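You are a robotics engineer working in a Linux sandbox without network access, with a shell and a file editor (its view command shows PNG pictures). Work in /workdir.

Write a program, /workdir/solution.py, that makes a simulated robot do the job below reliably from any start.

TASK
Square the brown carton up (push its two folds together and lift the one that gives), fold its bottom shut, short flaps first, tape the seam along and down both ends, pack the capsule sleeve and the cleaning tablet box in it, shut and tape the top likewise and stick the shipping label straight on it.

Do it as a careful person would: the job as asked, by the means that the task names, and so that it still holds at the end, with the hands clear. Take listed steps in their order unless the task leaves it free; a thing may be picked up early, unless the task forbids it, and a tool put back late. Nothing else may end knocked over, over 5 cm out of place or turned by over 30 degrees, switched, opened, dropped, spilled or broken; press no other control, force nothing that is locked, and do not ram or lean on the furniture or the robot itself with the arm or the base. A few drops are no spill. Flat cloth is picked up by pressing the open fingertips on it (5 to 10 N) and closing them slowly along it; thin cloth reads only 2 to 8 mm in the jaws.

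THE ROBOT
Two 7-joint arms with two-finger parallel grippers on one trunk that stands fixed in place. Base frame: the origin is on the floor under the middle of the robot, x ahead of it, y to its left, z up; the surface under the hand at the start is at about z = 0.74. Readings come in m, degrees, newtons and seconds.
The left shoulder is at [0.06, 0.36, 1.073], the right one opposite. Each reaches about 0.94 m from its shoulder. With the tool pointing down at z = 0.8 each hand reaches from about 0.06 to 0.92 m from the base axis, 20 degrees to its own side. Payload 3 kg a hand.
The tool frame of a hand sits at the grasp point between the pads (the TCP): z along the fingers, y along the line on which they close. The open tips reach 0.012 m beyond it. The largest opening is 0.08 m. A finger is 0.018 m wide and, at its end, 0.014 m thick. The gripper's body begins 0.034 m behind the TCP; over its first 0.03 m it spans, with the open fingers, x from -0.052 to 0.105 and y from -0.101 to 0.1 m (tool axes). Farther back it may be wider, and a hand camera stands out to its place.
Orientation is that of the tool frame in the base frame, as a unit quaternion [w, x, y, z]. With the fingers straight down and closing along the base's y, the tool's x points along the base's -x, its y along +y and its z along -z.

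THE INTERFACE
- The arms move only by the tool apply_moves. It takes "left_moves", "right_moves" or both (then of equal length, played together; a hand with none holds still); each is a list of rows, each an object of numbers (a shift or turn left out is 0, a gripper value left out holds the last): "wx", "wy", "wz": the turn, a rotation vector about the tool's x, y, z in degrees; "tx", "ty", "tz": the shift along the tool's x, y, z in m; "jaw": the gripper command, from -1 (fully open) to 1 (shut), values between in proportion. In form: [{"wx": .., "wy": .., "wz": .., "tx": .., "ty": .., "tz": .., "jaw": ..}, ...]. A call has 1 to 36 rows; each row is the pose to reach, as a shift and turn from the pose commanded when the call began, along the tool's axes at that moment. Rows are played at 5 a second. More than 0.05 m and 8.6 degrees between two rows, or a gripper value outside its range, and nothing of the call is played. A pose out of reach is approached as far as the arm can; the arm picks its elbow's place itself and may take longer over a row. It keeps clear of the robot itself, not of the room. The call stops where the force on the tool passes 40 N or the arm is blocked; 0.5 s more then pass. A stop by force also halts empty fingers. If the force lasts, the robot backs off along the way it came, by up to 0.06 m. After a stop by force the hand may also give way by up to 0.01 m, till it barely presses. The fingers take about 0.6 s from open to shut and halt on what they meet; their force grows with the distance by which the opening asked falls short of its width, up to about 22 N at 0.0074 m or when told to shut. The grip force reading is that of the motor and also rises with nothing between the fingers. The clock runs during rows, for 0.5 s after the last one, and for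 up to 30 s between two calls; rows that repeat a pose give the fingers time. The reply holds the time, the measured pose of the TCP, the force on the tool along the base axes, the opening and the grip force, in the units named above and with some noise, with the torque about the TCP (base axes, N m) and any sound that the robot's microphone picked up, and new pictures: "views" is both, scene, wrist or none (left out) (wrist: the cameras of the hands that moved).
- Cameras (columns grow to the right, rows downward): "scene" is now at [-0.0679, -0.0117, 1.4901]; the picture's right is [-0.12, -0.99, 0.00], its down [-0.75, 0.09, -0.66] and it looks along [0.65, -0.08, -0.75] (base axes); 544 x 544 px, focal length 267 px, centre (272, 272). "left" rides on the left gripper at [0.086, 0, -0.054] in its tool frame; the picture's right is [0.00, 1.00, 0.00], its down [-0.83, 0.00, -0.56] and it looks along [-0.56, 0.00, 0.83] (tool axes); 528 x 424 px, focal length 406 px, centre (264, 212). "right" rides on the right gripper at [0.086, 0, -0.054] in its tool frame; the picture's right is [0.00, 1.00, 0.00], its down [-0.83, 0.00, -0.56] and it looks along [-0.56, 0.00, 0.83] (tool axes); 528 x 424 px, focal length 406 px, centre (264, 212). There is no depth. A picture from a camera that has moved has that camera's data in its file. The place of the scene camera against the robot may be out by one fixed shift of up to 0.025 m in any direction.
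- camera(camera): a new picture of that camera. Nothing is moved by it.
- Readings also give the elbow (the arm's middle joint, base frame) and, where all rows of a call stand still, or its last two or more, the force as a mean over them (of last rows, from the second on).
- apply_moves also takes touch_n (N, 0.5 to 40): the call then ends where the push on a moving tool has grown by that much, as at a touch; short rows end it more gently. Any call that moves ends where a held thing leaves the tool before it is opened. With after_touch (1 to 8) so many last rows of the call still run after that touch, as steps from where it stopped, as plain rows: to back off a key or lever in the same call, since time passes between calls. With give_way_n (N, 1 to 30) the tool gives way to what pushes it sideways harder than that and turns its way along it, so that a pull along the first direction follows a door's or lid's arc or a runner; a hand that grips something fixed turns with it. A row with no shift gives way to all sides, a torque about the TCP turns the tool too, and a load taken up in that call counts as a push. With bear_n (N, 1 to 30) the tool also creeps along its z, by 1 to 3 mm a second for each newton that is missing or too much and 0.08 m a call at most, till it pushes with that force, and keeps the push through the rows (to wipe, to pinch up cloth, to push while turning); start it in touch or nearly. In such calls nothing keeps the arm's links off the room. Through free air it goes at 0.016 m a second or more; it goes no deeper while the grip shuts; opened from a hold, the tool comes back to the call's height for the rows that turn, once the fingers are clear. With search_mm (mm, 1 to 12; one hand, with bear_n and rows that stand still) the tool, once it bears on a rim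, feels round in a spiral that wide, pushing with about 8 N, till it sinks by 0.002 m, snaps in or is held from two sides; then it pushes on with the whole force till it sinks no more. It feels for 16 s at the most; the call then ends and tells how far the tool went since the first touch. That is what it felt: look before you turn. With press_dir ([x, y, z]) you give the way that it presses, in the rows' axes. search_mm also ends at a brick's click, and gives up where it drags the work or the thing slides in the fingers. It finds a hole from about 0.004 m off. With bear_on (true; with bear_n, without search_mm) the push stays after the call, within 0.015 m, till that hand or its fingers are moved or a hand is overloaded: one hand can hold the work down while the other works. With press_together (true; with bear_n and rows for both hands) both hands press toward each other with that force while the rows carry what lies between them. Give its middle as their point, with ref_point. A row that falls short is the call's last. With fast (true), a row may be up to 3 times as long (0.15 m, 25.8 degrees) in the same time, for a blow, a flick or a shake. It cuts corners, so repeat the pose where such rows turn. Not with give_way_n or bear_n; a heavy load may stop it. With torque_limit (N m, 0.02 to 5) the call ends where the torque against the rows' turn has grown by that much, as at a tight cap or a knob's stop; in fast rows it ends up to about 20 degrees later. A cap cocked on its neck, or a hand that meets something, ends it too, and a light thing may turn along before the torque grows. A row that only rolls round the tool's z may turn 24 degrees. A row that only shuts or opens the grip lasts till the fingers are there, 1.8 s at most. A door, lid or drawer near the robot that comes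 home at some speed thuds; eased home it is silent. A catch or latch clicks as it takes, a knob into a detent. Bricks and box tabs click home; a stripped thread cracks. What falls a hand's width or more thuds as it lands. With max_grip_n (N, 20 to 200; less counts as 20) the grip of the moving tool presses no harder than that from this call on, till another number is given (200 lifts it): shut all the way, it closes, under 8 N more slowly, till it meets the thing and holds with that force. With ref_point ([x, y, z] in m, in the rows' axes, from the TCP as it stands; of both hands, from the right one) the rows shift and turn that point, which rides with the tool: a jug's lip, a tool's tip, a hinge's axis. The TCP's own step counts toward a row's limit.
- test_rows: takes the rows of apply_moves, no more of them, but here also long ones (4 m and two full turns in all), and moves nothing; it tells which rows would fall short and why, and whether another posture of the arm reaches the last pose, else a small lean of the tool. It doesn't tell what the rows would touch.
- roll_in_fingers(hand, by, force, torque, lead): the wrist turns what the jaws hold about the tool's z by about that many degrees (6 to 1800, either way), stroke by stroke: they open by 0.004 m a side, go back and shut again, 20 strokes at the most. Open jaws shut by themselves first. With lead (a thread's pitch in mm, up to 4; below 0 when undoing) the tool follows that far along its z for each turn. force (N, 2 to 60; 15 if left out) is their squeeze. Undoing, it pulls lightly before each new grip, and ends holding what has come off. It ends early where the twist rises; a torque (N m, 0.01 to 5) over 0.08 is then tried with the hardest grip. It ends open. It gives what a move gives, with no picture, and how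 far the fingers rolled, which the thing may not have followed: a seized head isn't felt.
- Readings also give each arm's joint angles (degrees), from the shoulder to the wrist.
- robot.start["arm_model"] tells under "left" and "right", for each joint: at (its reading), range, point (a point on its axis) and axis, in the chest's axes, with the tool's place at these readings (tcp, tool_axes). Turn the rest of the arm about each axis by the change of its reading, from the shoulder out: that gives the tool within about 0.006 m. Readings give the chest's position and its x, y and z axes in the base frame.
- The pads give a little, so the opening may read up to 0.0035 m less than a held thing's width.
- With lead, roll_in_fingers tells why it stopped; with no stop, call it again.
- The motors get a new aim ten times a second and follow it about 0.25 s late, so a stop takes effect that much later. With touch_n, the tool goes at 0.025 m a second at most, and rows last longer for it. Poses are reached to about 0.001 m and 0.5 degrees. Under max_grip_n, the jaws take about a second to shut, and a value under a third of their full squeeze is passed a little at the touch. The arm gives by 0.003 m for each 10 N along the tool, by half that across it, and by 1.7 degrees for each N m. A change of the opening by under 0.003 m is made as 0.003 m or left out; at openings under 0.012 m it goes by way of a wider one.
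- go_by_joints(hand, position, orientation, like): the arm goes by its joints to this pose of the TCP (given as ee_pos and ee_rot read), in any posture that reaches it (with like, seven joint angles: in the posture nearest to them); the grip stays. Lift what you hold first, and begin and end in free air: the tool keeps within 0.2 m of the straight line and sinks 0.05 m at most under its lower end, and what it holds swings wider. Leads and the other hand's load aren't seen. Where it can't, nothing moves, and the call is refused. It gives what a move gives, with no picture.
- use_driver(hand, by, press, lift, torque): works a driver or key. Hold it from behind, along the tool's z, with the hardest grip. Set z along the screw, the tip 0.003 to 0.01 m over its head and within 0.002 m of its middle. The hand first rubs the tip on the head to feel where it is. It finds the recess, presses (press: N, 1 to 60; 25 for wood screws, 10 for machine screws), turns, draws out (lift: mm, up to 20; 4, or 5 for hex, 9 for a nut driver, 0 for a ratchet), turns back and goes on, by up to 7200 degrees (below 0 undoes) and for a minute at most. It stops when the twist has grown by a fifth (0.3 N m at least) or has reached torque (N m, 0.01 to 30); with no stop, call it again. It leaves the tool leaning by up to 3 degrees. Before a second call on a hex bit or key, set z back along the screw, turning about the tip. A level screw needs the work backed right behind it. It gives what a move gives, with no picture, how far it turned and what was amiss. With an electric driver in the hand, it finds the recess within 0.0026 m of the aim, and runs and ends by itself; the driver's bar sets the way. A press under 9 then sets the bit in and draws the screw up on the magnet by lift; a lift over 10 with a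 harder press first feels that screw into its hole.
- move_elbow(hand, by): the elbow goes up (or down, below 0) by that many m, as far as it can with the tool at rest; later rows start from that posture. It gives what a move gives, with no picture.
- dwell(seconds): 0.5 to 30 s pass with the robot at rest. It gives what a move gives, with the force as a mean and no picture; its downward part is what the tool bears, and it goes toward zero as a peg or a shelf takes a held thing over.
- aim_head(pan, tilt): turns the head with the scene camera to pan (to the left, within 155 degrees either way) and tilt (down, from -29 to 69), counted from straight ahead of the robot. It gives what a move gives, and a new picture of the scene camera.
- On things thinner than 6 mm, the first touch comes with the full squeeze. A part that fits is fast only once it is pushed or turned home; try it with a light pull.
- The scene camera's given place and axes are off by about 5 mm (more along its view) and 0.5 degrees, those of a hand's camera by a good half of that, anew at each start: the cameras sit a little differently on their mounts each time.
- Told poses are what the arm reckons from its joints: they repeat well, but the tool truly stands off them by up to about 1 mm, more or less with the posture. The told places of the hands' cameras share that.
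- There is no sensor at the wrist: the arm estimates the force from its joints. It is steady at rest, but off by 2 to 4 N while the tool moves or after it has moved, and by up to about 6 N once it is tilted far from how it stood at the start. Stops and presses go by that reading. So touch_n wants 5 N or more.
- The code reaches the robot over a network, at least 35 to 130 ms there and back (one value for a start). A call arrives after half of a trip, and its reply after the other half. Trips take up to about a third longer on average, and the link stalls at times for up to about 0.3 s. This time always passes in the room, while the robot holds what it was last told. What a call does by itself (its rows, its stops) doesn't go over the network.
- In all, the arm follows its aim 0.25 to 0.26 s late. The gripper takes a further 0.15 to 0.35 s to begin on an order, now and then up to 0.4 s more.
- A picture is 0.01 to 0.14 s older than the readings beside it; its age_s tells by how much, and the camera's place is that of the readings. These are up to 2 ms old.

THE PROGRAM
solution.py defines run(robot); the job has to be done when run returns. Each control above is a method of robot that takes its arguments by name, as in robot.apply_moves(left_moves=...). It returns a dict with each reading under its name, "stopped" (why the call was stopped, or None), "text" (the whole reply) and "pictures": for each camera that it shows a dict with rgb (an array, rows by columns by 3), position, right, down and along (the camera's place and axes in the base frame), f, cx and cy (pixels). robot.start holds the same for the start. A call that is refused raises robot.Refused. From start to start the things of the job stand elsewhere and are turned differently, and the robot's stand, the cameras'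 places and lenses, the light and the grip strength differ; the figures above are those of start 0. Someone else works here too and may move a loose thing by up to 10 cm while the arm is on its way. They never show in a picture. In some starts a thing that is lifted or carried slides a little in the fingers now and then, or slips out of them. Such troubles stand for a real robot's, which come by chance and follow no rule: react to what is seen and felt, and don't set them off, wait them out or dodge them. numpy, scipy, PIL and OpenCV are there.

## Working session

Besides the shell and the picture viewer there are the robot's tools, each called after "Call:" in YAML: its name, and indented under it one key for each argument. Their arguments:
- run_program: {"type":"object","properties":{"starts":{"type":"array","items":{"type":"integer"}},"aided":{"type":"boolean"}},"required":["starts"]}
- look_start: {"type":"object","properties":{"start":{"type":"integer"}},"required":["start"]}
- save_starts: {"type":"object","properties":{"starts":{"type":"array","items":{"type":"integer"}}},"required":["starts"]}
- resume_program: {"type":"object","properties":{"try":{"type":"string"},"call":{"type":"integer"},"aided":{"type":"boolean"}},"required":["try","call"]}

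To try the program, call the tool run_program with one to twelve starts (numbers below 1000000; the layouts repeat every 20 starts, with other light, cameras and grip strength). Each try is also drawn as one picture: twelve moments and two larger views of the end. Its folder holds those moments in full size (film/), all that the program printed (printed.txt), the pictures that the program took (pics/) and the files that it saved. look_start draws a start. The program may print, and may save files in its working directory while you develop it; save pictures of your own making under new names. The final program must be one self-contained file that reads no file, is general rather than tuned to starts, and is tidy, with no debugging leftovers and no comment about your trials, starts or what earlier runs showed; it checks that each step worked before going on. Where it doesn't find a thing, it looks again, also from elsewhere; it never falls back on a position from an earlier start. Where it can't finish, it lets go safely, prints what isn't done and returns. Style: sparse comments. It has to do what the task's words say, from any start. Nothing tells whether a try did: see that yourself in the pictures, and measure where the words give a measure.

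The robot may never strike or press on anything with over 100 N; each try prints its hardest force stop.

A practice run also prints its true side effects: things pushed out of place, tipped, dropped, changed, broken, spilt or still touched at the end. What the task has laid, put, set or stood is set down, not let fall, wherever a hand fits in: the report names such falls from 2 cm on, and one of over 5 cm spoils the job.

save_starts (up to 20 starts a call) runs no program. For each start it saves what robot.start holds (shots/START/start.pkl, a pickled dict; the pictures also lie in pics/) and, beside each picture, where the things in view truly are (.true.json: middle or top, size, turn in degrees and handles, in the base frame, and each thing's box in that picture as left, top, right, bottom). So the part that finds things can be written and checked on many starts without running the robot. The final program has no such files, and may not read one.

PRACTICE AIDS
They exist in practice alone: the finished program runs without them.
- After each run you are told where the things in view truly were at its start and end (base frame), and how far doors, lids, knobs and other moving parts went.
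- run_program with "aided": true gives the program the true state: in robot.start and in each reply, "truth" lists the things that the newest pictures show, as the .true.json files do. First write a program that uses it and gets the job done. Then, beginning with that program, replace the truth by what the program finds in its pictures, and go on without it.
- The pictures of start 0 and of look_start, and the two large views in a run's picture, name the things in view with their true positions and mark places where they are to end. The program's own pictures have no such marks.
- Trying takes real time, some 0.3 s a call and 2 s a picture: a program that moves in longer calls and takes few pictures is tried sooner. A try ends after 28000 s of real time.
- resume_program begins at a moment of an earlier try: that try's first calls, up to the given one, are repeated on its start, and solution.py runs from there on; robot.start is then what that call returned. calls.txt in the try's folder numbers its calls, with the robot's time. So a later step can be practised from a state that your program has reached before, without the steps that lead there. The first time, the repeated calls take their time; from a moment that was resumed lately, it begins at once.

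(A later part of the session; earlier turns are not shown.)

Call:
run_program:
  starts: [2008,2006,2019,2004]
  aided: true

```text
start 2008: the program ran to its end; ended at 1340 s after 575 calls; force stops 0; side effects: capsule sleeve was let fall 2 cm into its place; picture: runs/125_start2008/film.png
truly, at the start (base frame, m): brown carton middle [0.406, 0.029, 0.742], turned -99.0 degrees; capsule sleeve middle [0.59, 0.075, 0.76], turned 122.0 degrees; brown carton inside top [0.362, 0.036, 0.813], turned -99.0 degrees; cleaning tablet box middle [0.684, -0.082, 0.757], turned 78.0 degrees; shipping label middle [0.585, 0.302, 0.815], turned -95.0 degrees; label feeder middle [0.611, 0.3, 0.777], turned -95.0 degrees; brown carton back top flap middle [0.47, -0.122, 0.751], turned to 0.0 degrees (shut 90.0, open 0.0); brown carton back wall middle [0.385, -0.109, 0.751], turned to 178.0 degrees (shut 90.0, open 0.0); brown carton front top flap middle [0.491, 0.016, 0.742], turned to 0.0 degrees (shut 90.0, open 0.0); brown carton left top flap middle [0.492, 0.046, 0.748], turned to 0.0 degrees (shut 90.0, open 0.0); red tape gun middle [0.546, -0.328, 0.769], turned 4.0 degrees; brown carton left wall middle [0.411, 0.059, 0.748], turned to 2.0 degrees (shut 90.0, open 0.0); long dark post middle [0.615, 0.505, 0.832], turned -90.0 degrees; brown carton back bottom flap middle [0.3, -0.096, 0.751], turned to 0.0 degrees (shut 90.0, open 0.0); brown carton left bottom flap middle [0.329, 0.071, 0.748], turned to 0.0 degrees (shut 90.0, open 0.0); brown carton front bottom flap middle [0.321, 0.042, 0.742], turned to 0.0 degrees (shut 90.0, open 0.0)
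truly, at the end (base frame, m): brown carton middle [0.494, -0.048, 0.792], turned -93.0 degrees; shipping label middle [0.451, -0.042, 0.845], turned -2.0 degrees; folded orange t-shirt middle [0.524, -0.584, 0.791], turned -78.0 degrees; folded orange t-shirt middle [0.512, -0.568, 0.771], turned -91.0 degrees; folded orange t-shirt middle [0.515, -0.555, 0.75], turned -95.0 degrees; long dark post middle [0.615, 0.505, 0.832], turned -90.0 degrees; label feeder middle [0.611, 0.3, 0.777], turned -95.0 degrees; red tape gun middle [0.549, -0.327, 0.769], turned 4.0 degrees; long dark post middle [0.615, 0.555, 0.832], turned -90.0 degrees; brown carton left top flap middle [0.425, 0.021, 0.839], turned to 89.8 degrees (shut 90.0, open 0.0); brown carton left wall middle [0.426, 0.056, 0.792], turned to 89.8 degrees (shut 90.0, open 0.0); pale shelf middle [0.42, 0.62, 0.745], turned -90.0 degrees; brown carton right wall middle [0.417, -0.147, 0.792], turned to 89.8 degrees (shut 90.0, open 0.0); brown carton right top flap middle [0.419, -0.111, 0.839], turned to 89.8 degrees (shut 90.0, open 0.0); short pale post middle [0.615, 0.605, 0.818], turned -90.0 degrees; post rack middle [0.615, 0.58, 0.758], turned -90.0 degrees
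truly, parts that move: brown carton back top flap turns from 90 (shut) to 0 (open) degrees: 0 at the start, -112 to 90.4 on the way, 90.1 at the end; brown carton back wall turns from 90 (shut) to 0 (open) degrees: 178 at the start, 48.1 to 178 on the way, 90.2 at the end; brown carton front top flap turns from 90 (shut) to 0 (open) degrees: 0 at the start, -111.3 to 90.3 on the way, 90.2 at the end; brown carton left top flap turns from 90 (shut) to 0 (open) degrees: 0 at the start, 0 to 134.8 on the way, 89.8 at the end; brown carton left wall turns from 90 (shut) to 0 (open) degrees: 2 at the start, 2 to 131.9 on the way, 89.8 at the end; brown carton back bottom flap turns from 90 (shut) to 0 (open) degrees: 0 at the start, 0 to 90.5 on the way, 90 at the end; brown carton left bottom flap turns from 90 (shut) to 0 (open) degrees: 0 at the start, 0 to 149.2 on the way, 89.7 at the end; brown carton front bottom flap turns from 90 (shut) to 0 (open) degrees: 0 at the start, 0 to 90.5 on the way, 90 at the end
  ! 324 stopped in row 19 (right hand): the held thing left the tool; the commanded pose is now the measured
  SLID 324 gun [-38.  18.  11.] [-24.   7.  40.] 17.0 0
Trouble in the step 'tape the top': the arm was stopped: stopped in row 19 (right hand): the held thing left the tool; the commanded pose is now the measured one
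  TROUBLE c324 ['tape', 'put_gun_down', 'set_down', 'move', 'move_all', 'play', 'take']
Trouble in the step 'tape the top': the tape didn't take
  TROUBLE c384 ['tape']
Trouble in the step 'tape the top': the tape didn't take
  TROUBLE c449 ['tape']
  ! 457 heard: thud
  ! 457 stopped in row 10 (right hand): the held thing left the tool; the commanded pose is now the measured
  SLID 457 gun [-38.  17.  13.] [ 59. -53. 238.] -1.0 2
  SLID 458 gun [ 59. -53. 238.] [-195.   66.  291.] -24.0 0
  tap 0.388 -0.447 [15.7] m0.25 err -95 -75 39.7 
END 16

start 2006: the program ran to its end; ended at 523 s after 241 calls; force stops 0; side effects: none; picture: runs/125_start2006/film.png
truly, at the start (base frame, m): brown carton middle [0.398, -0.096, 0.742], turned -105.0 degrees; capsule sleeve middle [0.608, -0.056, 0.76], turned 70.0 degrees; brown carton inside top [0.355, -0.084, 0.813], turned -105.0 degrees; cleaning tablet box middle [0.575, -0.263, 0.757], turned -141.0 degrees; shipping label middle [0.416, 0.271, 0.815], turned -129.0 degrees; brown carton back top flap middle [0.444, -0.254, 0.751], turned to 0.0 degrees (shut 90.0, open 0.0); label feeder middle [0.437, 0.255, 0.777], turned -129.0 degrees; red tape gun middle [0.584, -0.427, 0.769], turned 0.0 degrees; brown carton back wall middle [0.361, -0.231, 0.751], turned to 178.0 degrees (shut 90.0, open 0.0); brown carton front top flap middle [0.481, -0.119, 0.742], turned to 0.0 degrees (shut 90.0, open 0.0); brown carton left top flap middle [0.485, -0.089, 0.748], turned to 0.0 degrees (shut 90.0, open 0.0); long dark post middle [0.565, 0.405, 0.832], turned -90.0 degrees; brown carton left wall middle [0.406, -0.067, 0.748], turned to 2.0 degrees (shut 90.0, open 0.0); brown carton back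 bottom flap middle [0.277, -0.208, 0.751], turned to 0.0 degrees (shut 90.0, open 0.0); brown carton left bottom flap middle [0.326, -0.045, 0.748], turned to 0.0 degrees (shut 90.0, open 0.0); leaflet middle [0.81, -0.038, 0.873], turned -94.0 degrees
truly, at the end (base frame, m): brown carton middle [0.358, -0.118, 0.861], turned -90.0 degrees; capsule sleeve middle [0.601, 0.24, 0.76], turned 30.0 degrees; brown carton inside top [0.429, -0.117, 0.906], turned -90.0 degrees; cleaning tablet box middle [0.342, -0.439, 0.757], turned -149.0 degrees; shipping label middle [0.416, 0.271, 0.815], turned -129.0 degrees; long dark post middle [0.565, 0.405, 0.832], turned -90.0 degrees; label feeder middle [0.437, 0.255, 0.777], turned -129.0 degrees; long dark post middle [0.565, 0.455, 0.832], turned -90.0 degrees; brown carton right wall middle [0.43, -0.223, 0.861], turned to 87.2 degrees (shut 90.0, open 0.0); brown carton right bottom flap middle [0.431, -0.187, 0.909], turned to 89.2 degrees (shut 90.0, open 0.0); brass thumb nut middle [0.485, 0.41, 0.75], turned -90.0 degrees; folded orange t-shirt middle [0.472, -0.635, 0.791], turned -90.0 degrees; short pale post middle [0.565, 0.505, 0.818], turned -90.0 degrees; brass thumb nut middle [0.485, 0.465, 0.75], turned -90.0 degrees; folded orange t-shirt middle [0.472, -0.64, 0.771], turned -89.0 degrees; pale shelf middle [0.37, 0.52, 0.745], turned -90.0 degrees
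truly, parts that move: brown carton back top flap turns from 90 (shut) to 0 (open) degrees: 0 at the start, 0 to 1.5 on the way, 0.7 at the end; brown carton back wall turns from 90 (shut) to 0 (open) degrees: 178 at the start, 48.3 to 178 on the way, 92.8 at the end; brown carton front top flap turns from 90 (shut) to 0 (open) degrees: 0 at the start, 0 to 0.9 on the way, 0.9 at the end; brown carton left top flap turns from 90 (shut) to 0 (open) degrees: 0 at the start, 0 to 0 on the way, -0 at the end; brown carton left wall turns from 90 (shut) to 0 (open) degrees: 2 at the start, 2 to 131.7 on the way, 87.2 at the end; brown carton back bottom flap turns from 90 (shut) to 0 (open) degrees: 0 at the start, 0 to 90.3 on the way, 53.2 at the end; brown carton left bottom flap turns from 90 (shut) to 0 (open) degrees: 0 at the start, 0 to 155.1 on the way, 94.1 at the end; brown carton front bottom flap turns from 90 (shut) to 0 (open) degrees: 0 at the start, 0 to 90.3 on the way, 53.1 at the end
  ! 138 heard: thud
  ! 138 stopped in row 20 (right hand): the held thing left the tool; the commanded pose is now the measured
  SLID 138 gun [-38.  18.  13.] [-244.   78.  121.] -43.0 152
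Trouble in the step 'tape the bottom': the arm was stopped: stopped in row 20 (right hand): the held thing left the tool; the commanded pose is now the measured one
  TROUBLE c138 ['tape', 'move', 'move_all', 'play', 'take']
  tap 0.570 0.052 [-2.6] m0.03 err 131 -137 40.4 
Trouble in the step 'tape the bottom': the tape gun wasn't found
  TROUBLE c170 ['tape', 'locate', 'search']
  tap 0.569 0.052 [-2.7] m0.03 err 130 -137 40.3 
Trouble in the step 'tape the bottom': the tape gun wasn't found
  TROUBLE c193 ['tape', 'locate', 'search']
  tap 0.570 0.052 [-2.3] m0.03 err 131 -137 40.7 
Trouble in the step 'tape the bottom': the tape gun wasn't found
  TROUBLE c216 ['tape', 'locate', 'search']
  tap 0.569 0.052 [-2.2] m0.03 err 130 -137 40.8 
Trouble in the step 'tape the bottom': the tape gun wasn't found
  TROUBLE c239 ['tape', 'locate', 'search']
GAVE UP 6

start 2019: the program ran to its end; ended at 928 s after 361 calls; force stops 0; side effects: capsule sleeve was let fall 2 cm into its place; cleaning tablet box was let fall 2 cm into its place; picture: runs/125_start2019/film.png
truly, at the start (base frame, m): brown carton middle [0.487, 0.054, 0.742], turned -67.0 degrees; capsule sleeve middle [0.706, 0.147, 0.76], turned -70.0 degrees; brown carton inside top [0.446, 0.037, 0.813], turned -67.0 degrees; cleaning tablet box middle [0.697, -0.166, 0.757], turned 49.0 degrees; shipping label middle [0.539, 0.261, 0.815], turned -57.0 degrees; label feeder middle [0.561, 0.275, 0.777], turned -57.0 degrees; brown carton back bottom flap middle [0.463, -0.108, 0.751], turned to 0.0 degrees (shut 90.0, open 0.0); brown carton back wall middle [0.542, -0.074, 0.751], turned to 178.0 degrees (shut 90.0, open 0.0); red tape gun middle [0.576, -0.333, 0.769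], turned 3.0 degrees; long dark post middle [0.665, 0.505, 0.832], turned -90.0 degrees; brown carton back top flap middle [0.622, -0.04, 0.751], turned to 0.0 degrees (shut 90.0, open 0.0); brown carton front bottom flap middle [0.408, 0.02, 0.742], turned to 0.0 degrees (shut 90.0, open 0.0); brown carton left top flap middle [0.551, 0.115, 0.748], turned to 0.0 degrees (shut 90.0, open 0.0); long dark post middle [0.665, 0.555, 0.832], turned -90.0 degrees; brown carton left bottom flap middle [0.4, 0.049, 0.748], turned to 0.0 degrees (shut 90.0, open 0.0); brass thumb nut middle [0.585, 0.51, 0.75], turned -90.0 degrees
truly, at the end (base frame, m): brown carton middle [0.494, -0.056, 0.792], turned -89.0 degrees; shipping label middle [0.452, -0.052, 0.845], turned 1.0 degrees; folded orange t-shirt middle [0.572, -0.537, 0.791], turned -90.0 degrees; label feeder middle [0.561, 0.275, 0.777], turned -57.0 degrees; folded orange t-shirt middle [0.572, -0.541, 0.771], turned -89.0 degrees; folded orange t-shirt middle [0.571, -0.535, 0.75], turned -91.0 degrees; red tape gun middle [0.583, -0.335, 0.769], turned 4.0 degrees; brass thumb nut middle [0.585, 0.51, 0.75], turned -90.0 degrees; brown carton right top flap middle [0.424, -0.123, 0.839], turned to 90.0 degrees (shut 90.0, open 0.0); brown carton right wall middle [0.424, -0.159, 0.792], turned to 89.8 degrees (shut 90.0, open 0.0); long dark post middle [0.665, 0.555, 0.832], turned -90.0 degrees; brown carton left wall middle [0.421, 0.045, 0.792], turned to 89.8 degrees (shut 90.0, open 0.0); brown carton left top flap middle [0.421, 0.009, 0.839], turned to 90.0 degrees (shut 90.0, open 0.0); pale shelf middle [0.47, 0.62, 0.745], turned -90.0 degrees; brass thumb nut middle [0.585, 0.565, 0.75],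 turned -90.0 degrees
truly, parts that move: brown carton back bottom flap turns from 90 (shut) to 0 (open) degrees: 0 at the start, 0 to 90.3 on the way, 90 at the end; brown carton back wall turns from 90 (shut) to 0 (open) degrees: 178 at the start, 48.1 to 178 on the way, 90.2 at the end; brown carton back top flap turns from 90 (shut) to 0 (open) degrees: 0 at the start, -112 to 90.3 on the way, 90.2 at the end; brown carton front bottom flap turns from 90 (shut) to 0 (open) degrees: 0 at the start, 0 to 90.4 on the way, 90 at the end; brown carton left top flap turns from 90 (shut) to 0 (open) degrees: 0 at the start, 0 to 135.7 on the way, 90 at the end; brown carton left bottom flap turns from 90 (shut) to 0 (open) degrees: 0 at the start, 0 to 151.5 on the way, 89.7 at the end; brown carton left wall turns from 90 (shut) to 0 (open) degrees: 2 at the start, 2 to 131.9 on the way, 89.8 at the end; brown carton front top flap turns from 90 (shut) to 0 (open) degrees: 0 at the start, -110.5 to 90.3 on the way, 90.3 at the end
END 16

start 2004: the program ran to its end; ended at 418 s after 224 calls; force stops 8, the hardest at 56 N; side effects: order sleeve broken; order sleeve was dropped, not set down; capsule sleeve was let fall 23 cm into its place; picture: runs/125_start2004/film.png
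truly, at the start (base frame, m): capsule sleeve middle [0.433, 0.242, 0.76], turned 18.0 degrees; brown carton inside top [0.365, -0.022, 0.813], turned -75.0 degrees; cleaning tablet box middle [0.658, -0.224, 0.757], turned -37.0 degrees; shipping label middle [0.601, 0.171, 0.815], turned -115.0 degrees; long dark post middle [0.615, 0.455, 0.832], turned -90.0 degrees; long dark post middle [0.615, 0.505, 0.832], turned -90.0 degrees; label feeder middle [0.624, 0.16, 0.777], turned -115.0 degrees; brass thumb nut middle [0.535, 0.46, 0.75], turned -90.0 degrees; red tape gun middle [0.567, -0.374, 0.769], turned -3.0 degrees; short pale post middle [0.615, 0.555, 0.818], turned -90.0 degrees; brass thumb nut middle [0.535, 0.515, 0.75], turned -90.0 degrees; post rack middle [0.615, 0.53, 0.758], turned -90.0 degrees; brown carton back top flap middle [0.528, -0.122, 0.751], turned to 0.0 degrees (shut 90.0, open 0.0); brown carton left top flap middle [0.48, 0.041, 0.748], turned to 0.0 degrees (shut 90.0, open 0.0); short pale post middle [0.615, 0.605, 0.818], turned -90.0 degrees; brown carton back wall middle [0.445, -0.145, 0.751], turned to 178.0 degrees (shut 90.0, open 0.0)
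truly, at the end (base frame, m): brown carton middle [0.444, -0.024, 0.742], turned -78.0 degrees; capsule sleeve middle [0.363, 0.046, 0.769], turned 170.0 degrees; brown carton inside top [0.4, -0.034, 0.813], turned -78.0 degrees; cleaning tablet box middle [0.38, 0.341, 0.757], turned -90.0 degrees; shipping label middle [0.601, 0.171, 0.815], turned -115.0 degrees; folded orange t-shirt middle [0.522, -0.585, 0.791], turned -90.0 degrees; long dark post middle [0.615, 0.455, 0.832], turned -90.0 degrees; folded orange t-shirt middle [0.522, -0.59, 0.771], turned -89.0 degrees; long dark post middle [0.615, 0.505, 0.832], turned -90.0 degrees; folded orange t-shirt middle [0.521, -0.583, 0.75], turned -91.0 degrees; red tape gun middle [0.567, -0.374, 0.769], turned -3.0 degrees; pale shelf middle [0.42, 0.57, 0.745], turned -90.0 degrees; short pale post middle [0.615, 0.555, 0.818], turned -90.0 degrees; brown carton right bottom flap middle [0.399, -0.207, 0.749], turned to -0.2 degrees (shut 90.0, open 0.0); brown carton back bottom flap middle [0.389, -0.178, 0.761], turned to 0.0 degrees (shut 90.0, open 0.0); post rack middle [0.615, 0.53, 0.758], turned -90.0 degrees
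truly, parts that move: brown carton back top flap turns from 90 (shut) to 0 (open) degrees: 0 at the start, 0 to 0 on the way, 0 at the end; brown carton left top flap turns from 90 (shut) to 0 (open) degrees: 0 at the start, 0 to 0.2 on the way, 0.2 at the end; brown carton back wall turns from 90 (shut) to 0 (open) degrees: 178 at the start, 137.9 to 178 on the way, 173.8 at the end; brown carton back bottom flap turns from 90 (shut) to 0 (open) degrees: 0 at the start, 0 to 0 on the way, 0 at the end; brown carton left wall turns from 90 (shut) to 0 (open) degrees: 2 at the start, 2 to 42.2 on the way, 6.2 at the end; brown carton left bottom flap turns from 90 (shut) to 0 (open) degrees: 0 at the start, 0 to 0.4 on the way, 0.4 at the end; brown carton right bottom flap turns from 90 (shut) to 0 (open) degrees: -0 at the start, -0.2 to 0.2 on the way, -0.2 at the end; brown carton front top flap turns from 90 (shut) to 0 (open) degrees: 0 at the start, 0 to 0.2 on the way, 0 at the end
the readings are from after the stop); the commanded pose is now the measured one
  TROUBLE c89 ['square', 'both', 'both', 'play', 'take']
  MOVED cap calls 90 91 t185 [0.381 0.037 0.802] [0.38  0.028 0.771] tcp 0.05>0.04
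  MOVED cap calls 106 107 t216 [0.38  0.026 0.768] [0.377 0.058 0.768] tcp 0.15>0.15
  ! 130 stopped in row 17 (left hand): the force on the tool passed its limit at 40 N (the readings are from
  MOVED cap calls 129 130 t253 [0.376 0.061 0.769] [0.381 0.043 0.793] tcp 0.05>0.05
  ! 131 stopped in row 3 (left hand): the force on the tool passed its limit at 48 N (the readings are from 
Trouble in the step 'square the carton up': the arm was stopped: stopped in row 3 (left hand): the force on the tool passed its limit at 48 N (the readings are from after the stop); the commanded pose is now the measured one
  TROUBLE c131 ['square', 'both', 'both', 'play', 'take']
  MOVED cap calls 132 133 t257 [0.376 0.045 0.794] [0.372 0.043 0.769] tcp 0.05>0.05
  MOVED cap calls 148 149 t289 [0.372 0.043 0.768] [0.363 0.058 0.768] tcp 0.16>0.16
  ! 172 stopped in row 18 (left hand): the force on the tool passed its limit at 48 N (the readings are from
  MOVED cap calls 171 172 t326 [0.362 0.059 0.769] [0.365 0.036 0.791] tcp 0.06>0.06
  ! 173 stopped in row 2 (left hand): the force on the tool passed its limit at 56 N (the readings are from 
Trouble in the step 'square the carton up': the arm was stopped: stopped in row 2 (left hand): the force on the tool passed its limit at 56 N (the readings are from after the stop); the commanded pose is now the measured one
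  TROUBLE c173 ['square', 'both', 'both', 'play', 'take']
  MOVED cap calls 174 175 t330 [0.361 0.04  0.792] [0.364 0.031 0.771] tcp 0.06>0.06
  MOVED cap calls 190 191 t361 [0.364 0.028 0.768] [0.362 0.064 0.768] tcp 0.17>0.17
  ! 214 stopped in row 17 (left hand): the force on the tool passed its limit at 42 N (the readings are from
  MOVED cap calls 213 214 t398 [0.363 0.067 0.769] [0.365 0.05  0.788] tcp 0.06>0.07
  ! 215 stopped in row 2 (left hand): the force on the tool passed its limit at 48 N (the readings are from 
Trouble in the step 'square the carton up': the arm was stopped: stopped in row 2 (left hand): the force on the tool passed its limit at 48 N (the readings are from after the stop); the commanded pose is now the measured one
  TROUBLE c215 ['square', 'both', 'both', 'play', 'take']
  MOVED cap calls 216 217 t402 [0.364 0.05  0.788] [0.363 0.046 0.769] tcp 0.07>0.07
GAVE UP 2
```

```bash
cd /workdir
head -40 runs/125_start2004/log.txt | cut -c1-220; echo ======; grep -v "^  J" runs/125_start2006/log.txt | sed -n '28,60p' | cut -c1-200
```

```text
0 look the table over t0 c0
1 make room t9 c8
  tab 0.659 -0.224 [-37.] m0.97 err 1 0 0.0 
  take left [  0.66  -0.22 -37.  ] 28 0 0.0078 [  0.38   0.34 -90.  ]
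  J 14 l -3 -42 3 158 2 64 -2 > 28 -14 1 151 15 15 -200 low 1.02 lamp 0.16
  confirm tab [-2 -2 -1] 0.8995
  grip 0.0429 22.8000
  ! 22 stopped in row 7 (left hand): the force on the tool changed by as much as was asked; the commanded p
  J 26 l 21 -43 -37 160 3 60 81 > 11 -23 0 147 10 70 2 low 1.01 lamp 0.11
  cap 0.433 0.240 [18.] m0.78 err 0 -2 0.0 
  take left [ 0.43  0.24 18.  ] -14 -14 0.0116 [ 0.48  0.38 90.  ]
  J 30 l 11 -23 0 147 10 70 2 > 12 -17 -4 143 20 62 -166 low 1.01 lamp 0.08
  confirm cap [-2 0 0] 0.9507
  ! 34 heard: crack
  grip 0.0371 16.7000
  TROUBLE c37 ['make_room', 'set_down', 'check_held']
[(array([0.48 , 0.41 , 0.776]), [2.7, 20.0, -8.1, 145.1, 46.7, 23.2, -139.5]), (array([ 0.38 , -0.461,  1.06 ]), [-8.8, -38.5, -8.1, 155.7, -5.8, 62.9, -12.5])]
  MOVED cap calls 38 39 t92 [0.479 0.381 0.761] [0.479 0.385 1.014] tcp 0.03>0.03
  MOVED cap calls 39 40 t96 [0.479 0.385 1.014] [0.404 0.36  1.037] tcp 0.03>0.03
  edge 0.282 bench [ 0.42 -0.11  1.  ] flat [ 0.429 -0.08  10.   ]
2 square the carton up t96 c40
  J 42 l -14 -43 13 158 10 64 -8 > 39 -19 -6 144 13 64 23 low 1.01 lamp 0.13
  MOVED cap calls 41 42 t101 [0.404 0.36  1.037] [0.388 0.115 1.002] tcp 0.03>0.03
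  ! 43 heard: thud
  MOVED cap calls 42 43 t103 [0.388 0.115 1.002] [0.369 0.06  0.768] tcp 0.03>0.27
  car 0.428 -0.085 [14.9] m0.86 err 1 -6 -0.1 bb0 bt0 bw178 lb0 lt0 lw2
  J 46 l 45 -1 3 126 18 61 35 > -2 -42 2 158 2 64 -2 low 1.01 lamp 0.10
  confirm car [0. 0. 0.] 1.0000
  J 55 l -2 -42 2 158 2 64 -2 > 38 -19 -6 144 13 64 22 low 1.02 lamp 0.13
  car 0.430 -0.081 [10.4] m0.85 err 1 -7 -0.6 bb0 bt0 bw178 lb0 lt0 lw2
  J 59 l 44 -1 3 126 18 61 34 > 31 -23 3 151 9 48 -52 low 1.01 lamp 0.14
  confirm car [ 16 -18 14] 0.4040
  TROUBLE c62 ['square', 'confirm']
[(array([0.395, 0.108, 0.765]), [28.5, 21.7, 10.6, 151.8, 23.0, 1.7, -64.4]), (array([ 0.46 , -0.24 ,  0.776]), [11.9, 18.8, 6.8, 149.3, 36.4, 13.0, -27.7])]
  J 69 l -2 -42 2 158 1 64 -1 > 38 -19 -6 144 12 64 23 low 1.01 lamp 0.13
  car 0.430 -0.081 [10.4] m0.86 err 1 -7 -0.6 bb0 bt0 bw178 lb0 lt0 lw2
  J 73 l 44 -1 3 126 17 61 34 > 31 -23 3 150 8 48 -51 low 1.01 lamp 0.14
  confirm car [ 13 -19 14] 0.4371
  ! 78 stopped in row 13 (left hand): the force on the tool changed by as much as was asked; the commanded 
  push 0.0009 0.0180 [-3 20 0]
======
5 fold the bottom's long f t281 c107
  confirm car [ 4 2 -2] 0.8207
  car 0.432 -0.126 [-2.4 85.  50. ] m0.93 err 1 2 -0.4 bb52 bw93 lb94 lw87
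6 tape the bottom t335 c120
  tap 0.488 -0.443 [-0.4] m0.90 err -3 0 -0.4 
  confirm car [0 6 1] 0.6845
  hold [ 89 26 -31 122 32 10 -13] [-1 -1 9] 0.0000
  confirm tap [-2 0 0] 0.8883
  ! 138 heard: thud
  ! 138 stopped in row 20 (right hand): the held thing left the tool; the commanded pose is now the measured
  SLID 138 gun [-38.  18.  13.] [-244.   78.  121.] -43.0 152
  TROUBLE c138 ['tape', 'move', 'move_all', 'play', 'take']
[(array([ 0.431, -0.181,  0.931]), [89.4, 25.6, -31.2, 121.6, 31.1, 9.9, -12.6]), (array([0.467, 0.054, 1.078]), [22.6, 39.6, 15.9, 67.8, 28.2, 120.2, 47.3])]
  car 0.431 -0.119 [-0.2 85.  50. ] m0.92 err 2 2 -0.2 bb53 bt1 bw93 lb94 lw87
  tap 0.570 0.052 [-2.6] m0.03 err 131 -137 40.4 
  TROUBLE c170 ['tape', 'locate', 'search']
[(array([0.38, 0.36, 1.06]), [0.1, -41.8, -0.1, 158.1, 0.0, 63.6, 0.0]), (array([ 0.578, -0.145,  1.058]), [11.9, 9.6, 7.4, 106.8, 10.2, 75.4, 11.8])]
  car 0.430 -0.119 [-0. 85. 50.] m0.93 err 1 2 -0.0 bb53 bw93 lb94 lw87
  tap 0.569 0.052 [-2.7] m0.03 err 130 -137 40.3 
  TROUBLE c193 ['tape', 'locate', 'search']
[(array([0.38, 0.36, 1.06]), [0.0, -41.5, -0.1, 157.9, -0.1, 63.8, 0.0]), (array([ 0.578, -0.144,  1.059]), [13.0, 9.5, 6.4, 106.7, 10.3, 75.5, 12.6])]
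  car 0.431 -0.118 [-0. 85. 50.] m0.93 err 2 3 -0.0 bb53 bw93 lb94 lw87
  tap 0.570 0.052 [-2.3] m0.03 err 131 -137 40.7 
  TROUBLE c216 ['tape', 'locate', 'search']
[(array([0.38, 0.36, 1.06]), [0.1, -41.6, -0.1, 158.1, 0.0, 63.7, 0.2]), (array([ 0.577, -0.146,  1.058]), [12.6, 9.3, 6.7, 107.1, 10.3, 75.5, 11.6])]
  car 0.430 -0.119 [ 0.3 85.  50. ] m0.92 err 1 2 0.3 bb53 bw93 lb94 lw87
  tap 0.569 0.052 [-2.2] m0.03 err 130 -137 40.8 
  TROUBLE c239 ['tape', 'locate', 'search']
[(array([0.38, 0.36, 1.06]), [0.2, -41.6, -0.3, 158.0, 0.1, 63.8, -0.1]), (array([ 0.578, -0.145,  1.058]), [13.4, 9.5, 5.8, 106.8, 10.5, 75.5, 12.2])]
GAVE UP 6
```

```bash
cd /workdir && grep -v "^  J" runs/125_start2008/log.txt | awk '/^14 /,0' | cut -c1-170 | head -110
```

```text
14 tape the top t729 c279
  tap 0.456 -0.352 [4.] m0.88 err -1 1 0.0 
  confirm car [-2 0 0] 0.7429
  hold [ 63 24 -5 134 37 -7 -25] [-1 1 7] 0.1000
  confirm tap [-2 0 0] 0.8557
  gun [ 26 62 27 53 29 119 58] 45.5000
  roll [-1 3 -3] heard: rip, rip
  roll [-2 -4 -2] heard: rip, rip
  roll [-3 -3 -2] 
  slid -0.0032 9.5000
  roll [-1 0 16] heard: rip, rip
  roll [-1 -1 6] heard: rip, rip, rip, rip, rip
  hold2 [-2 2 6]
  roll [ -1 -13 -1] heard: rip
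  roll [ -3 -12  0] heard: rip, rip
  roll [-1 -4 -2] heard: snap
  ! 324 stopped in row 19 (right hand): the held thing left the tool; the commanded pose is now the measured
  SLID 324 gun [-38.  18.  11.] [-24.   7.  40.] 17.0 0
  TROUBLE c324 ['tape', 'put_gun_down', 'set_down', 'move', 'move_all', 'play', 'take']
[(array([ 0.425, -0.004,  0.961]), [53.2, -1.4, -7.5, 150.9, 5.2, 2.4, -5.9]), (array([ 0.512, -0.347,  0.8  ]), [0.2, 19.3, 0.1, 154.4, -4.7, -11.2, 0.9])]
  car 0.425 -0.037 [-1.3 90.  90. ] m0.92 err 2 -0 0.3 bt90 bw90 lt90 lw90
  confirm car [-1 -4 0] 0.9313
  car 0.419 -0.051 [-2. 90. 90.] m0.93 err 1 -0 0.3 bt90 bw90 lt90 lw90
  tap 0.462 -0.381 [17.5] m0.68 err -1 1 0.5 
  tap 0.461 -0.381 [17.4] m0.87 err -2 1 0.4 
  confirm car [-2 3 1] 0.8544
  hold [ 65 24 -6 134 32 -6 -20] [-1 -1 2] 0.1000
  confirm tap [2 0 0] 0.7983
  gun [ 23 59 28 60 28 116 57] 45.0000
  roll [-1 1 -5] heard: rip, rip
  roll [-3 -4 -4] heard: rip
  roll [-1 -4 -1] 
  slid -0.0076 10.2000
  SLID 384 gun [-38.  17.  12.] [-32.  22.  12.] 90.0 90
  roll [ 0 8 24] 
  TROUBLE c384 ['tape']
[(array([ 0.419, -0.107,  0.859]), [64.3, 24.3, -5.8, 134.0, 31.7, -6.7, -19.8]), (array([0.422, 0.055, 1.032]), [11.7, 43.5, 30.8, 79.3, 28.8, 116.5, 49.5])]
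  SLID 386 gun [-32.  22.  12.] [-37.  17.  12.] -92.0 90
  car 0.418 -0.073 [-0.9 90.  90. ] m0.95 err 2 0 0.2 bt90 bw90 lt90 lw90
  confirm car [-2 -3 0] 0.9612
  car 0.419 -0.050 [-2. 90. 90.] m0.93 err 1 -0 0.2 bt90 bw90 lt90 lw90
  tap 0.456 -0.350 [4.1] m0.87 err -1 2 0.1 
  confirm car [-1 3 0] 0.8091
  hold [ 64 24 -6 134 31 -7 -19] [0 2 3] 0.1000
  confirm tap [2 0 0] 0.7980
  gun [ 20 62 36 58 23 116 60] 44.7000
  roll [-1 2 -5] heard: rip, rip
  roll [-1 -3 -4] heard: rip
  roll [-2 -3 -2] 
  slid -0.0046 8.9000
  roll [-1 5 5] 
  TROUBLE c449 ['tape']
[(array([ 0.419, -0.106,  0.859]), [64.1, 24.1, -5.8, 134.2, 30.6, -6.6, -19.1]), (array([0.423, 0.054, 1.03 ]), [7.5, 45.9, 37.4, 79.2, 24.7, 115.2, 53.1])]
  ! 457 heard: thud
  ! 457 stopped in row 10 (right hand): the held thing left the tool; the commanded pose is now the measured
  SLID 457 gun [-38.  17.  13.] [ 59. -53. 238.] -1.0 2
  SLID 458 gun [ 59. -53. 238.] [-195.   66.  291.] -24.0 0
  car 0.415 -0.094 [-1.7 90.  90. ] m0.96 err 0 0 0.2 bt90 bw90 lt90 lw90
  car 0.416 -0.094 [-2.1 90.  90. ] m0.94 err 1 -0 -0.1 bt90 bw90 lt90 lw90
  confirm car [-2 -2 0] 0.9649
  car 0.420 -0.050 [-2. 90. 90.] m0.92 err 2 0 -0.0 bt90 bw90 lt90 lw90
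  tap 0.388 -0.447 [15.7] m0.25 err -95 -75 39.7 
  tap 0.483 -0.369 [-23.9] m0.80 err 0 3 0.1 
  confirm car [-2 2 0] 0.8620
  hold [ 64 24 -5 134 32 -7 -21] [-3 0 4] 0.0000
  confirm tap [-2 0 0] 0.8421
  gun [ 26 59 24 58 31 118 56] 44.7000
  roll [-1 1 -4] heard: rip, rip
  roll [-1 -4 -5] heard: rip
  roll [-1 -4 -3] 
  slid -0.0032 8.4000
  roll [-3 -2 12] heard: rip, rip
  roll [-1 -2 5] heard: rip, rip, rip, rip
  hold2 [-3 2 7]
  roll [ -2 -12 -1] heard: rip, rip
  roll [ -2 -11 -1] heard: rip, rip
  roll [-1 -3 -3] heard: snap
  car 0.422 -0.045 [-2. 90. 90.] m0.93 err 1 0 0.5 bt90 bw90 lt90 lw90
  tails [0.459 0.291]
15 stick the label on t1239 c537
  lab 0.585 0.302 [-5.3] m0.96 err 0 0 -0.3 
  peel right 0 45
  confirm lab [-0.75  0.75 -0.375] 0.9774
  ! refused go_by_joints right it found no way there; nothing moved
  lab 0.451 -0.040 [87.7] m0.92 err 0 2 -0.3 
END 16
```

```bash
cd /workdir && for f in runs/1[012]*/log.txt; do grep -A4 -E "^  take " $f | grep -E "take|grip|crack" | awk -v f=$(echo $f | cut -d/ -f2) '/take/{n=NF; t=$0} /crack/{c="CRACK"} /grip/{print f, $2, $3, c, t; c=""}' ; done | sed -E 's/\[[^]]*\]//g' | awk '{print $2,$3,$4,$5,$6,$7,$8,$1}' | sort -n | awk '{printf "%s | ", $0; if (NR%2==0) print ""}' | cut -c1-150 | head -70; grep -l crack runs/*/log.txt
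```

```text
0.0371 16.7000 CRACK take left -14 -14 125_start2004 | 0.0372 15.5000 take left 0 0 0.0212 117_start408 | 
0.0372 16.2000 take left 0 0 0.0020 125_start2008 | 0.0377 13.5000 take left 28 0 0.0014 125_start2008 | 
0.0377 19.3000 take left -14 0 0.0200 114_start410 | 0.0381 18.8000 take left 28 0 0.0071 114_start410 | 
0.0382 25.1000 take left 0 0 0.0013 123_start517 | 0.0384 19.6000 take left 28 0 0.0014 106_start215 | 
0.0385 13.0000 take left 28 0 0.0127 114_start414 | 0.0385 18.6000 take left 0 0 0.0087 107_start301 | 
0.0386 15.1000 take left 0 0 0.0023 106_start216 | 0.0386 17.3000 take left 0 0 0.0020 114_start406 | 
0.0387 14.8000 take left 0 0 0.0019 123_start516 | 0.0387 16.4000 take left 0 0 0.0023 100_start124 | 
0.0388 19.4000 take left 14 0 0.0025 106_start215 | 0.0388 19.7000 take left 28 0 0.0014 107_start301 | 
0.0388 22.6000 take left 28 0 0.0014 123_start517 | 0.0389 14.3000 take left 0 0 0.0020 123_start508 | 
0.0389 15.6000 take left 28 0 0.0014 106_start216 | 0.0389 18.6000 take right 28 0 0.0056 123_start518 | 
0.0390 14.7000 take left 0 0 0.0159 100_start122 | 0.0390 18.4000 take left 28 0 0.0014 100_start124 | 
0.0390 21.4000 take left 28 0 0.0014 117_start403 | 0.0391 13.4000 take left 14 0 0.0026 125_start2019 | 
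0.0391 13.5000 take left 0 0 0.0168 107_start307 | 0.0391 13.6000 take left 0 0 0.0020 125_start2006 | 
0.0391 17.0000 take left 28 0 0.0014 125_start2019 | 0.0391 20.4000 take left 28 0 0.0045 114_start405 | 
0.0391 20.9000 take left 28 0 0.0014 114_start405 | 0.0392 12.7000 take left 14 0 0.0026 107_start319 | 
0.0392 14.9000 take left 28 0 0.0014 114_start406 | 0.0392 15.2000 take left 28 0 0.0057 107_start315 | 
0.0392 15.5000 take left 28 0 0.0014 123_start516 | 0.0392 9.8000 take left 0 0 0.0108 117_start402 | 
0.0393 10.3000 take left 28 0 0.0014 114_start413 | 0.0393 11.0000 take left 14 0 0.0026 114_start413 | 
0.0393 14.3000 take left 28 0 0.0014 100_start120 | 0.0393 14.9000 take left 28 0 0.0014 114_start409 | 
0.0393 15.7000 take left 28 0 0.0014 117_start409 | 0.0393 16.3000 take left 28 0 0.0014 123_start504 | 
0.0393 18.5000 take left 28 0 0.0021 100_start122 | 0.0394 12.9000 take left 28 0 0.0049 123_start512 | 
0.0394 13.0000 take left 28 0 0.0014 107_start319 | 0.0394 13.4000 take left 28 0 0.0014 123_start512 | 
0.0394 13.6000 take left 28 0 0.0143 107_start307 | 0.0394 13.7000 take left 28 0 0.0019 114_start411 | 
0.0394 13.7000 take right 28 0 0.0056 106_start218 | 0.0394 16.6000 take left 28 0 0.0014 117_start400 | 
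0.0395 12.9000 take left 28 0 0.0014 117_start402 | 0.0395 13.9000 take left 28 0 0.0159 100_start121 | 
0.0397 22.4000 take left -14 -14 0.0116 117_start404 | 0.0400 26.0000 take left 14 -14 0.0097 117_start403 | 
0.0409 23.5000 take left 14 -14 0.0098 117_start409 | 0.0409 23.7000 take left 14 -14 0.0097 114_start409 | 
0.0409 25.8000 take left -14 -14 0.0116 123_start504 | 0.0411 21.4000 take left 0 -14 0.0242 114_start414 | 
0.0420 22.9000 take left 0 -14 0.0093 100_start120 | 0.0425 21.6000 take left 0 -14 0.0093 117_start400 | 
0.0429 22.8000 take left 28 0 0.0078 125_start2004 | 0.0430 19.5000 take left 28 0 0.0014 123_start517 | 
0.0433 23.2000 take left 14 14 0.0274 117_start408 | 0.0436 20.6000 take right 0 0 0.0055 106_start215 | 
0.0437 20.6000 take left 0 0 0.0060 107_start301 | 0.0437 21.1000 take right 0 0 0.0186 117_start403 | 
0.0437 22.0000 take left -14 0 0.0129 114_start410 | 0.0437 22.1000 take left 28 0 0.0014 114_start410 | 
0.0437 23.6000 take right 28 14 0.0084 125_start2008 | 0.0439 15.1000 take right 0 0 0.0056 123_start518 | 
0.0440 17.2000 take left -14 0 0.0067 100_start124 | 0.0440 17.3000 take right 14 0 0.0197 114_start406 | 
0.0440 18.3000 take left 28 0 0.0078 117_start404 | 0.0440 20.2000 take right 28 0 0.0014 106_start215 | 
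0.0440 20.5000 take left 28 0 0.0014 100_start124 | 0.0441 12.7000 take right 14 0 0.0196 117_start402 | 
0.0441 13.7000 take right 14 0 0.0207 125_start2006 | 0.0441 14.1000 take right 0 0 0.0051 106_start218 | 
0.0441 14.6000 take right 28 0 0.0054 123_start508 | 0.0441 15.2000 take right 14 0 0.0072 114_start409 | 
0.0441 16.1000 take left 28 0 0.0014 123_start504 | 0.0441 16.3000 take left 28 0 0.0078 123_start504 | 
0.0441 17.8000 take right 28 0 0.0014 106_start218 | 0.0441 18.2000 take right -14 0 0.0075 100_start122 | 
0.0441 19.3000 take left 28 0 0.0014 107_start301 | 0.0441 21.6000 take right 28 0 0.0129 117_start403 | 
0.0442 12.9000 take left 0 0 0.0076 114_start411 | 0.0442 14.2000 take left 28 0 0.0014 107_start307 | 
0.0442 15.1000 take right 28 0 0.0071 123_start516 | 0.0442 16.6000 take left 28 0 0.0014 114_start414 | 
0.0442 16.8000 take left 28 0 0.0359 114_start414 | 0.0442 19.2000 take right 28 0 0.0014 117_start400 | 
0.0442 19.2000 take right 28 0 0.0014 123_start518 | 0.0442 19.4000 take right 14 0 0.0101 117_start400 | 
0.0442 21.1000 take left 28 0 0.0014 114_start405 | 0.0442 33.5000 take left 0 -14 0.0104 123_start517 | 
0.0443 14.6000 take right 14 0 0.0050 100_start120 | 0.0443 14.8000 take right 14 0 0.0072 117_start409 | 
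0.0443 15.0000 take left 14 0 0.0082 107_start315 | 0.0443 15.3000 take left 28 0 0.0014 107_start315 | 
0.0443 15.3000 take right 28 0 0.0014 117_start409 | 0.0443 15.5000 take right 28 0 0.0014 114_start409 | 
0.0444 12.1000 take right 28 0 0.0305 107_start319 | 0.0444 12.2000 take right 28 0 0.0014 117_start402 | 
0.0444 13.6000 take right 28 0 0.0014 123_start512 | 0.0444 13.8000 take left 28 0 0.0014 114_start411 | 
0.0444 14.4000 take right 28 0 0.0014 100_start120 | 0.0444 18.1000 take right 28 0 0.0014 100_start122 | 
0.0445 10.7000 take right 28 0 0.0160 114_start413 | 0.0445 12.4000 take left 28 0 0.0014 100_start121 | 
0.0445 13.0000 take left -14 0 0.0070 100_start121 | 0.0458 22.1000 take right 28 -14 0.0084 106_start216 | 
0.0462 23.1000 take left -14 -14 0.0132 107_start307 | 0.0467 25.2000 take right 28 14 0.0084 114_start406 | 
0.0468 21.5000 take right 0 -14 0.0341 125_start2019 | 0.0468 21.7000 take right 28 14 0.0130 125_start2019 | 
0.0468 26.1000 take left 0 -14 0.0099 114_start405 | 0.0470 20.7000 take right 0 -14 0.0341 107_start319 | 
0.0470 21.2000 take right 0 -14 0.0088 123_start512 | 
runs/125_start2004/log.txt
```

```bash
cd /workdir && ls runs/125_start2006/pics | grep png | tail -45 | tr '\n' ' '; echo; ls runs/123_start508/pics | grep png | tail -60 | head -30| tr '\n' ' '; cat dev/mont.py; cat dev/h.py
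```

```text
073_left.png 078_left.png 103_left.png 108_left.png 119_left.png 123_left.png 135_left.png 140_left.png 150_left.png 154_right.png 159_left.png 166_right.png 171_scene.png 186_left.png 188_left.png 190_left.png 193_right.png 199_left.png 201_left.png 204_right.png 205_scene.png 210_left.png 212_left.png 214_left.png 217_right.png 223_left.png 225_left.png 228_right.png 229_scene.png 234_left.png 236_left.png 238_left.png 241_right.png 247_left.png 249_left.png 252_right.png 253_scene.png 258_left.png 260_left.png 262_left.png 265_right.png 270_left.png 273_left.png 276_right.png 277_scene.png 
000_left.png 000_right.png 000_scene.png 005_left.png 006_right.png 008_left.png 009_right.png 013_right.png 016_right.png 030_left.png 036_left.png 048_left.png 053_left.png 060_left.png 062_left.png 069_left.png 075_left.png 104_left.png 108_left.png 117_left.png 123_left.png 135_left.png 142_left.png 153_left.png 159_right.png 164_left.png 171_right.png 176_scene.png 187_left.png 192_left.png import sys
from PIL import Image, ImageDraw
out=sys.argv[1]; cols=int(sys.argv[2]); scale=float(sys.argv[3]); fs=sys.argv[4:]
ims=[]
for f in fs:
    rotate=f.endswith(':r')
    f=f[:-2] if rotate else f
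    im=Image.open(f).convert('RGB')
    if rotate: im=im.rotate(180)
    im=im.resize((int(im.width*scale),int(im.height*scale)),Image.LANCZOS)
    ImageDraw.Draw(im).text((3,3),f.split('/')[-1],fill=(255,255,0))
    ims.append(im)
W=max(i.width for i in ims);H=max(i.height for i in ims)
m=Image.new('RGB',(W*cols,H*((len(ims)+cols-1)//cols)))
for j,im in enumerate(ims): m.paste(im,((j%cols)*W,(j//cols)*H))
m.save(out)
# offline harness: from h import *
import sys,pickle,time,glob,json,os
from PIL import Image
for _f in sorted(glob.glob('/workdir/src/[a-f]_*.py')): exec(open(_f).read())
np.set_printoptions(precision=3, suppress=True, linewidth=200)
def pic(f):
    j=json.load(open(f[:-4]+'.json')); j['rgb']=np.array(Image.open(f).convert('RGB')); return j
def rundir(p): return glob.glob(f'/workdir/runs/{p}*')[0]
def pics(d,h): return sorted(glob.glob(f'{d}/pics/*_{h}.png'))
def state(d,k): return pickle.load(open(f'{d}/state{k}.pkl','rb'))
def lenses(d,k=1):
    out={}
    for h,v in state(d,k)['lenses'].items(): out[h]=Lens(); out[h].__dict__.update(v)
    return out
```

```bash
cd /workdir && python dev/mont.py /tmp/m.png 3 0.8 runs/125_start2006/pics/{159_left,186_left,188_left,190_left}.png runs/123_start508/pics/{187_left,192_left}.png
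```

```text
(no output)
```

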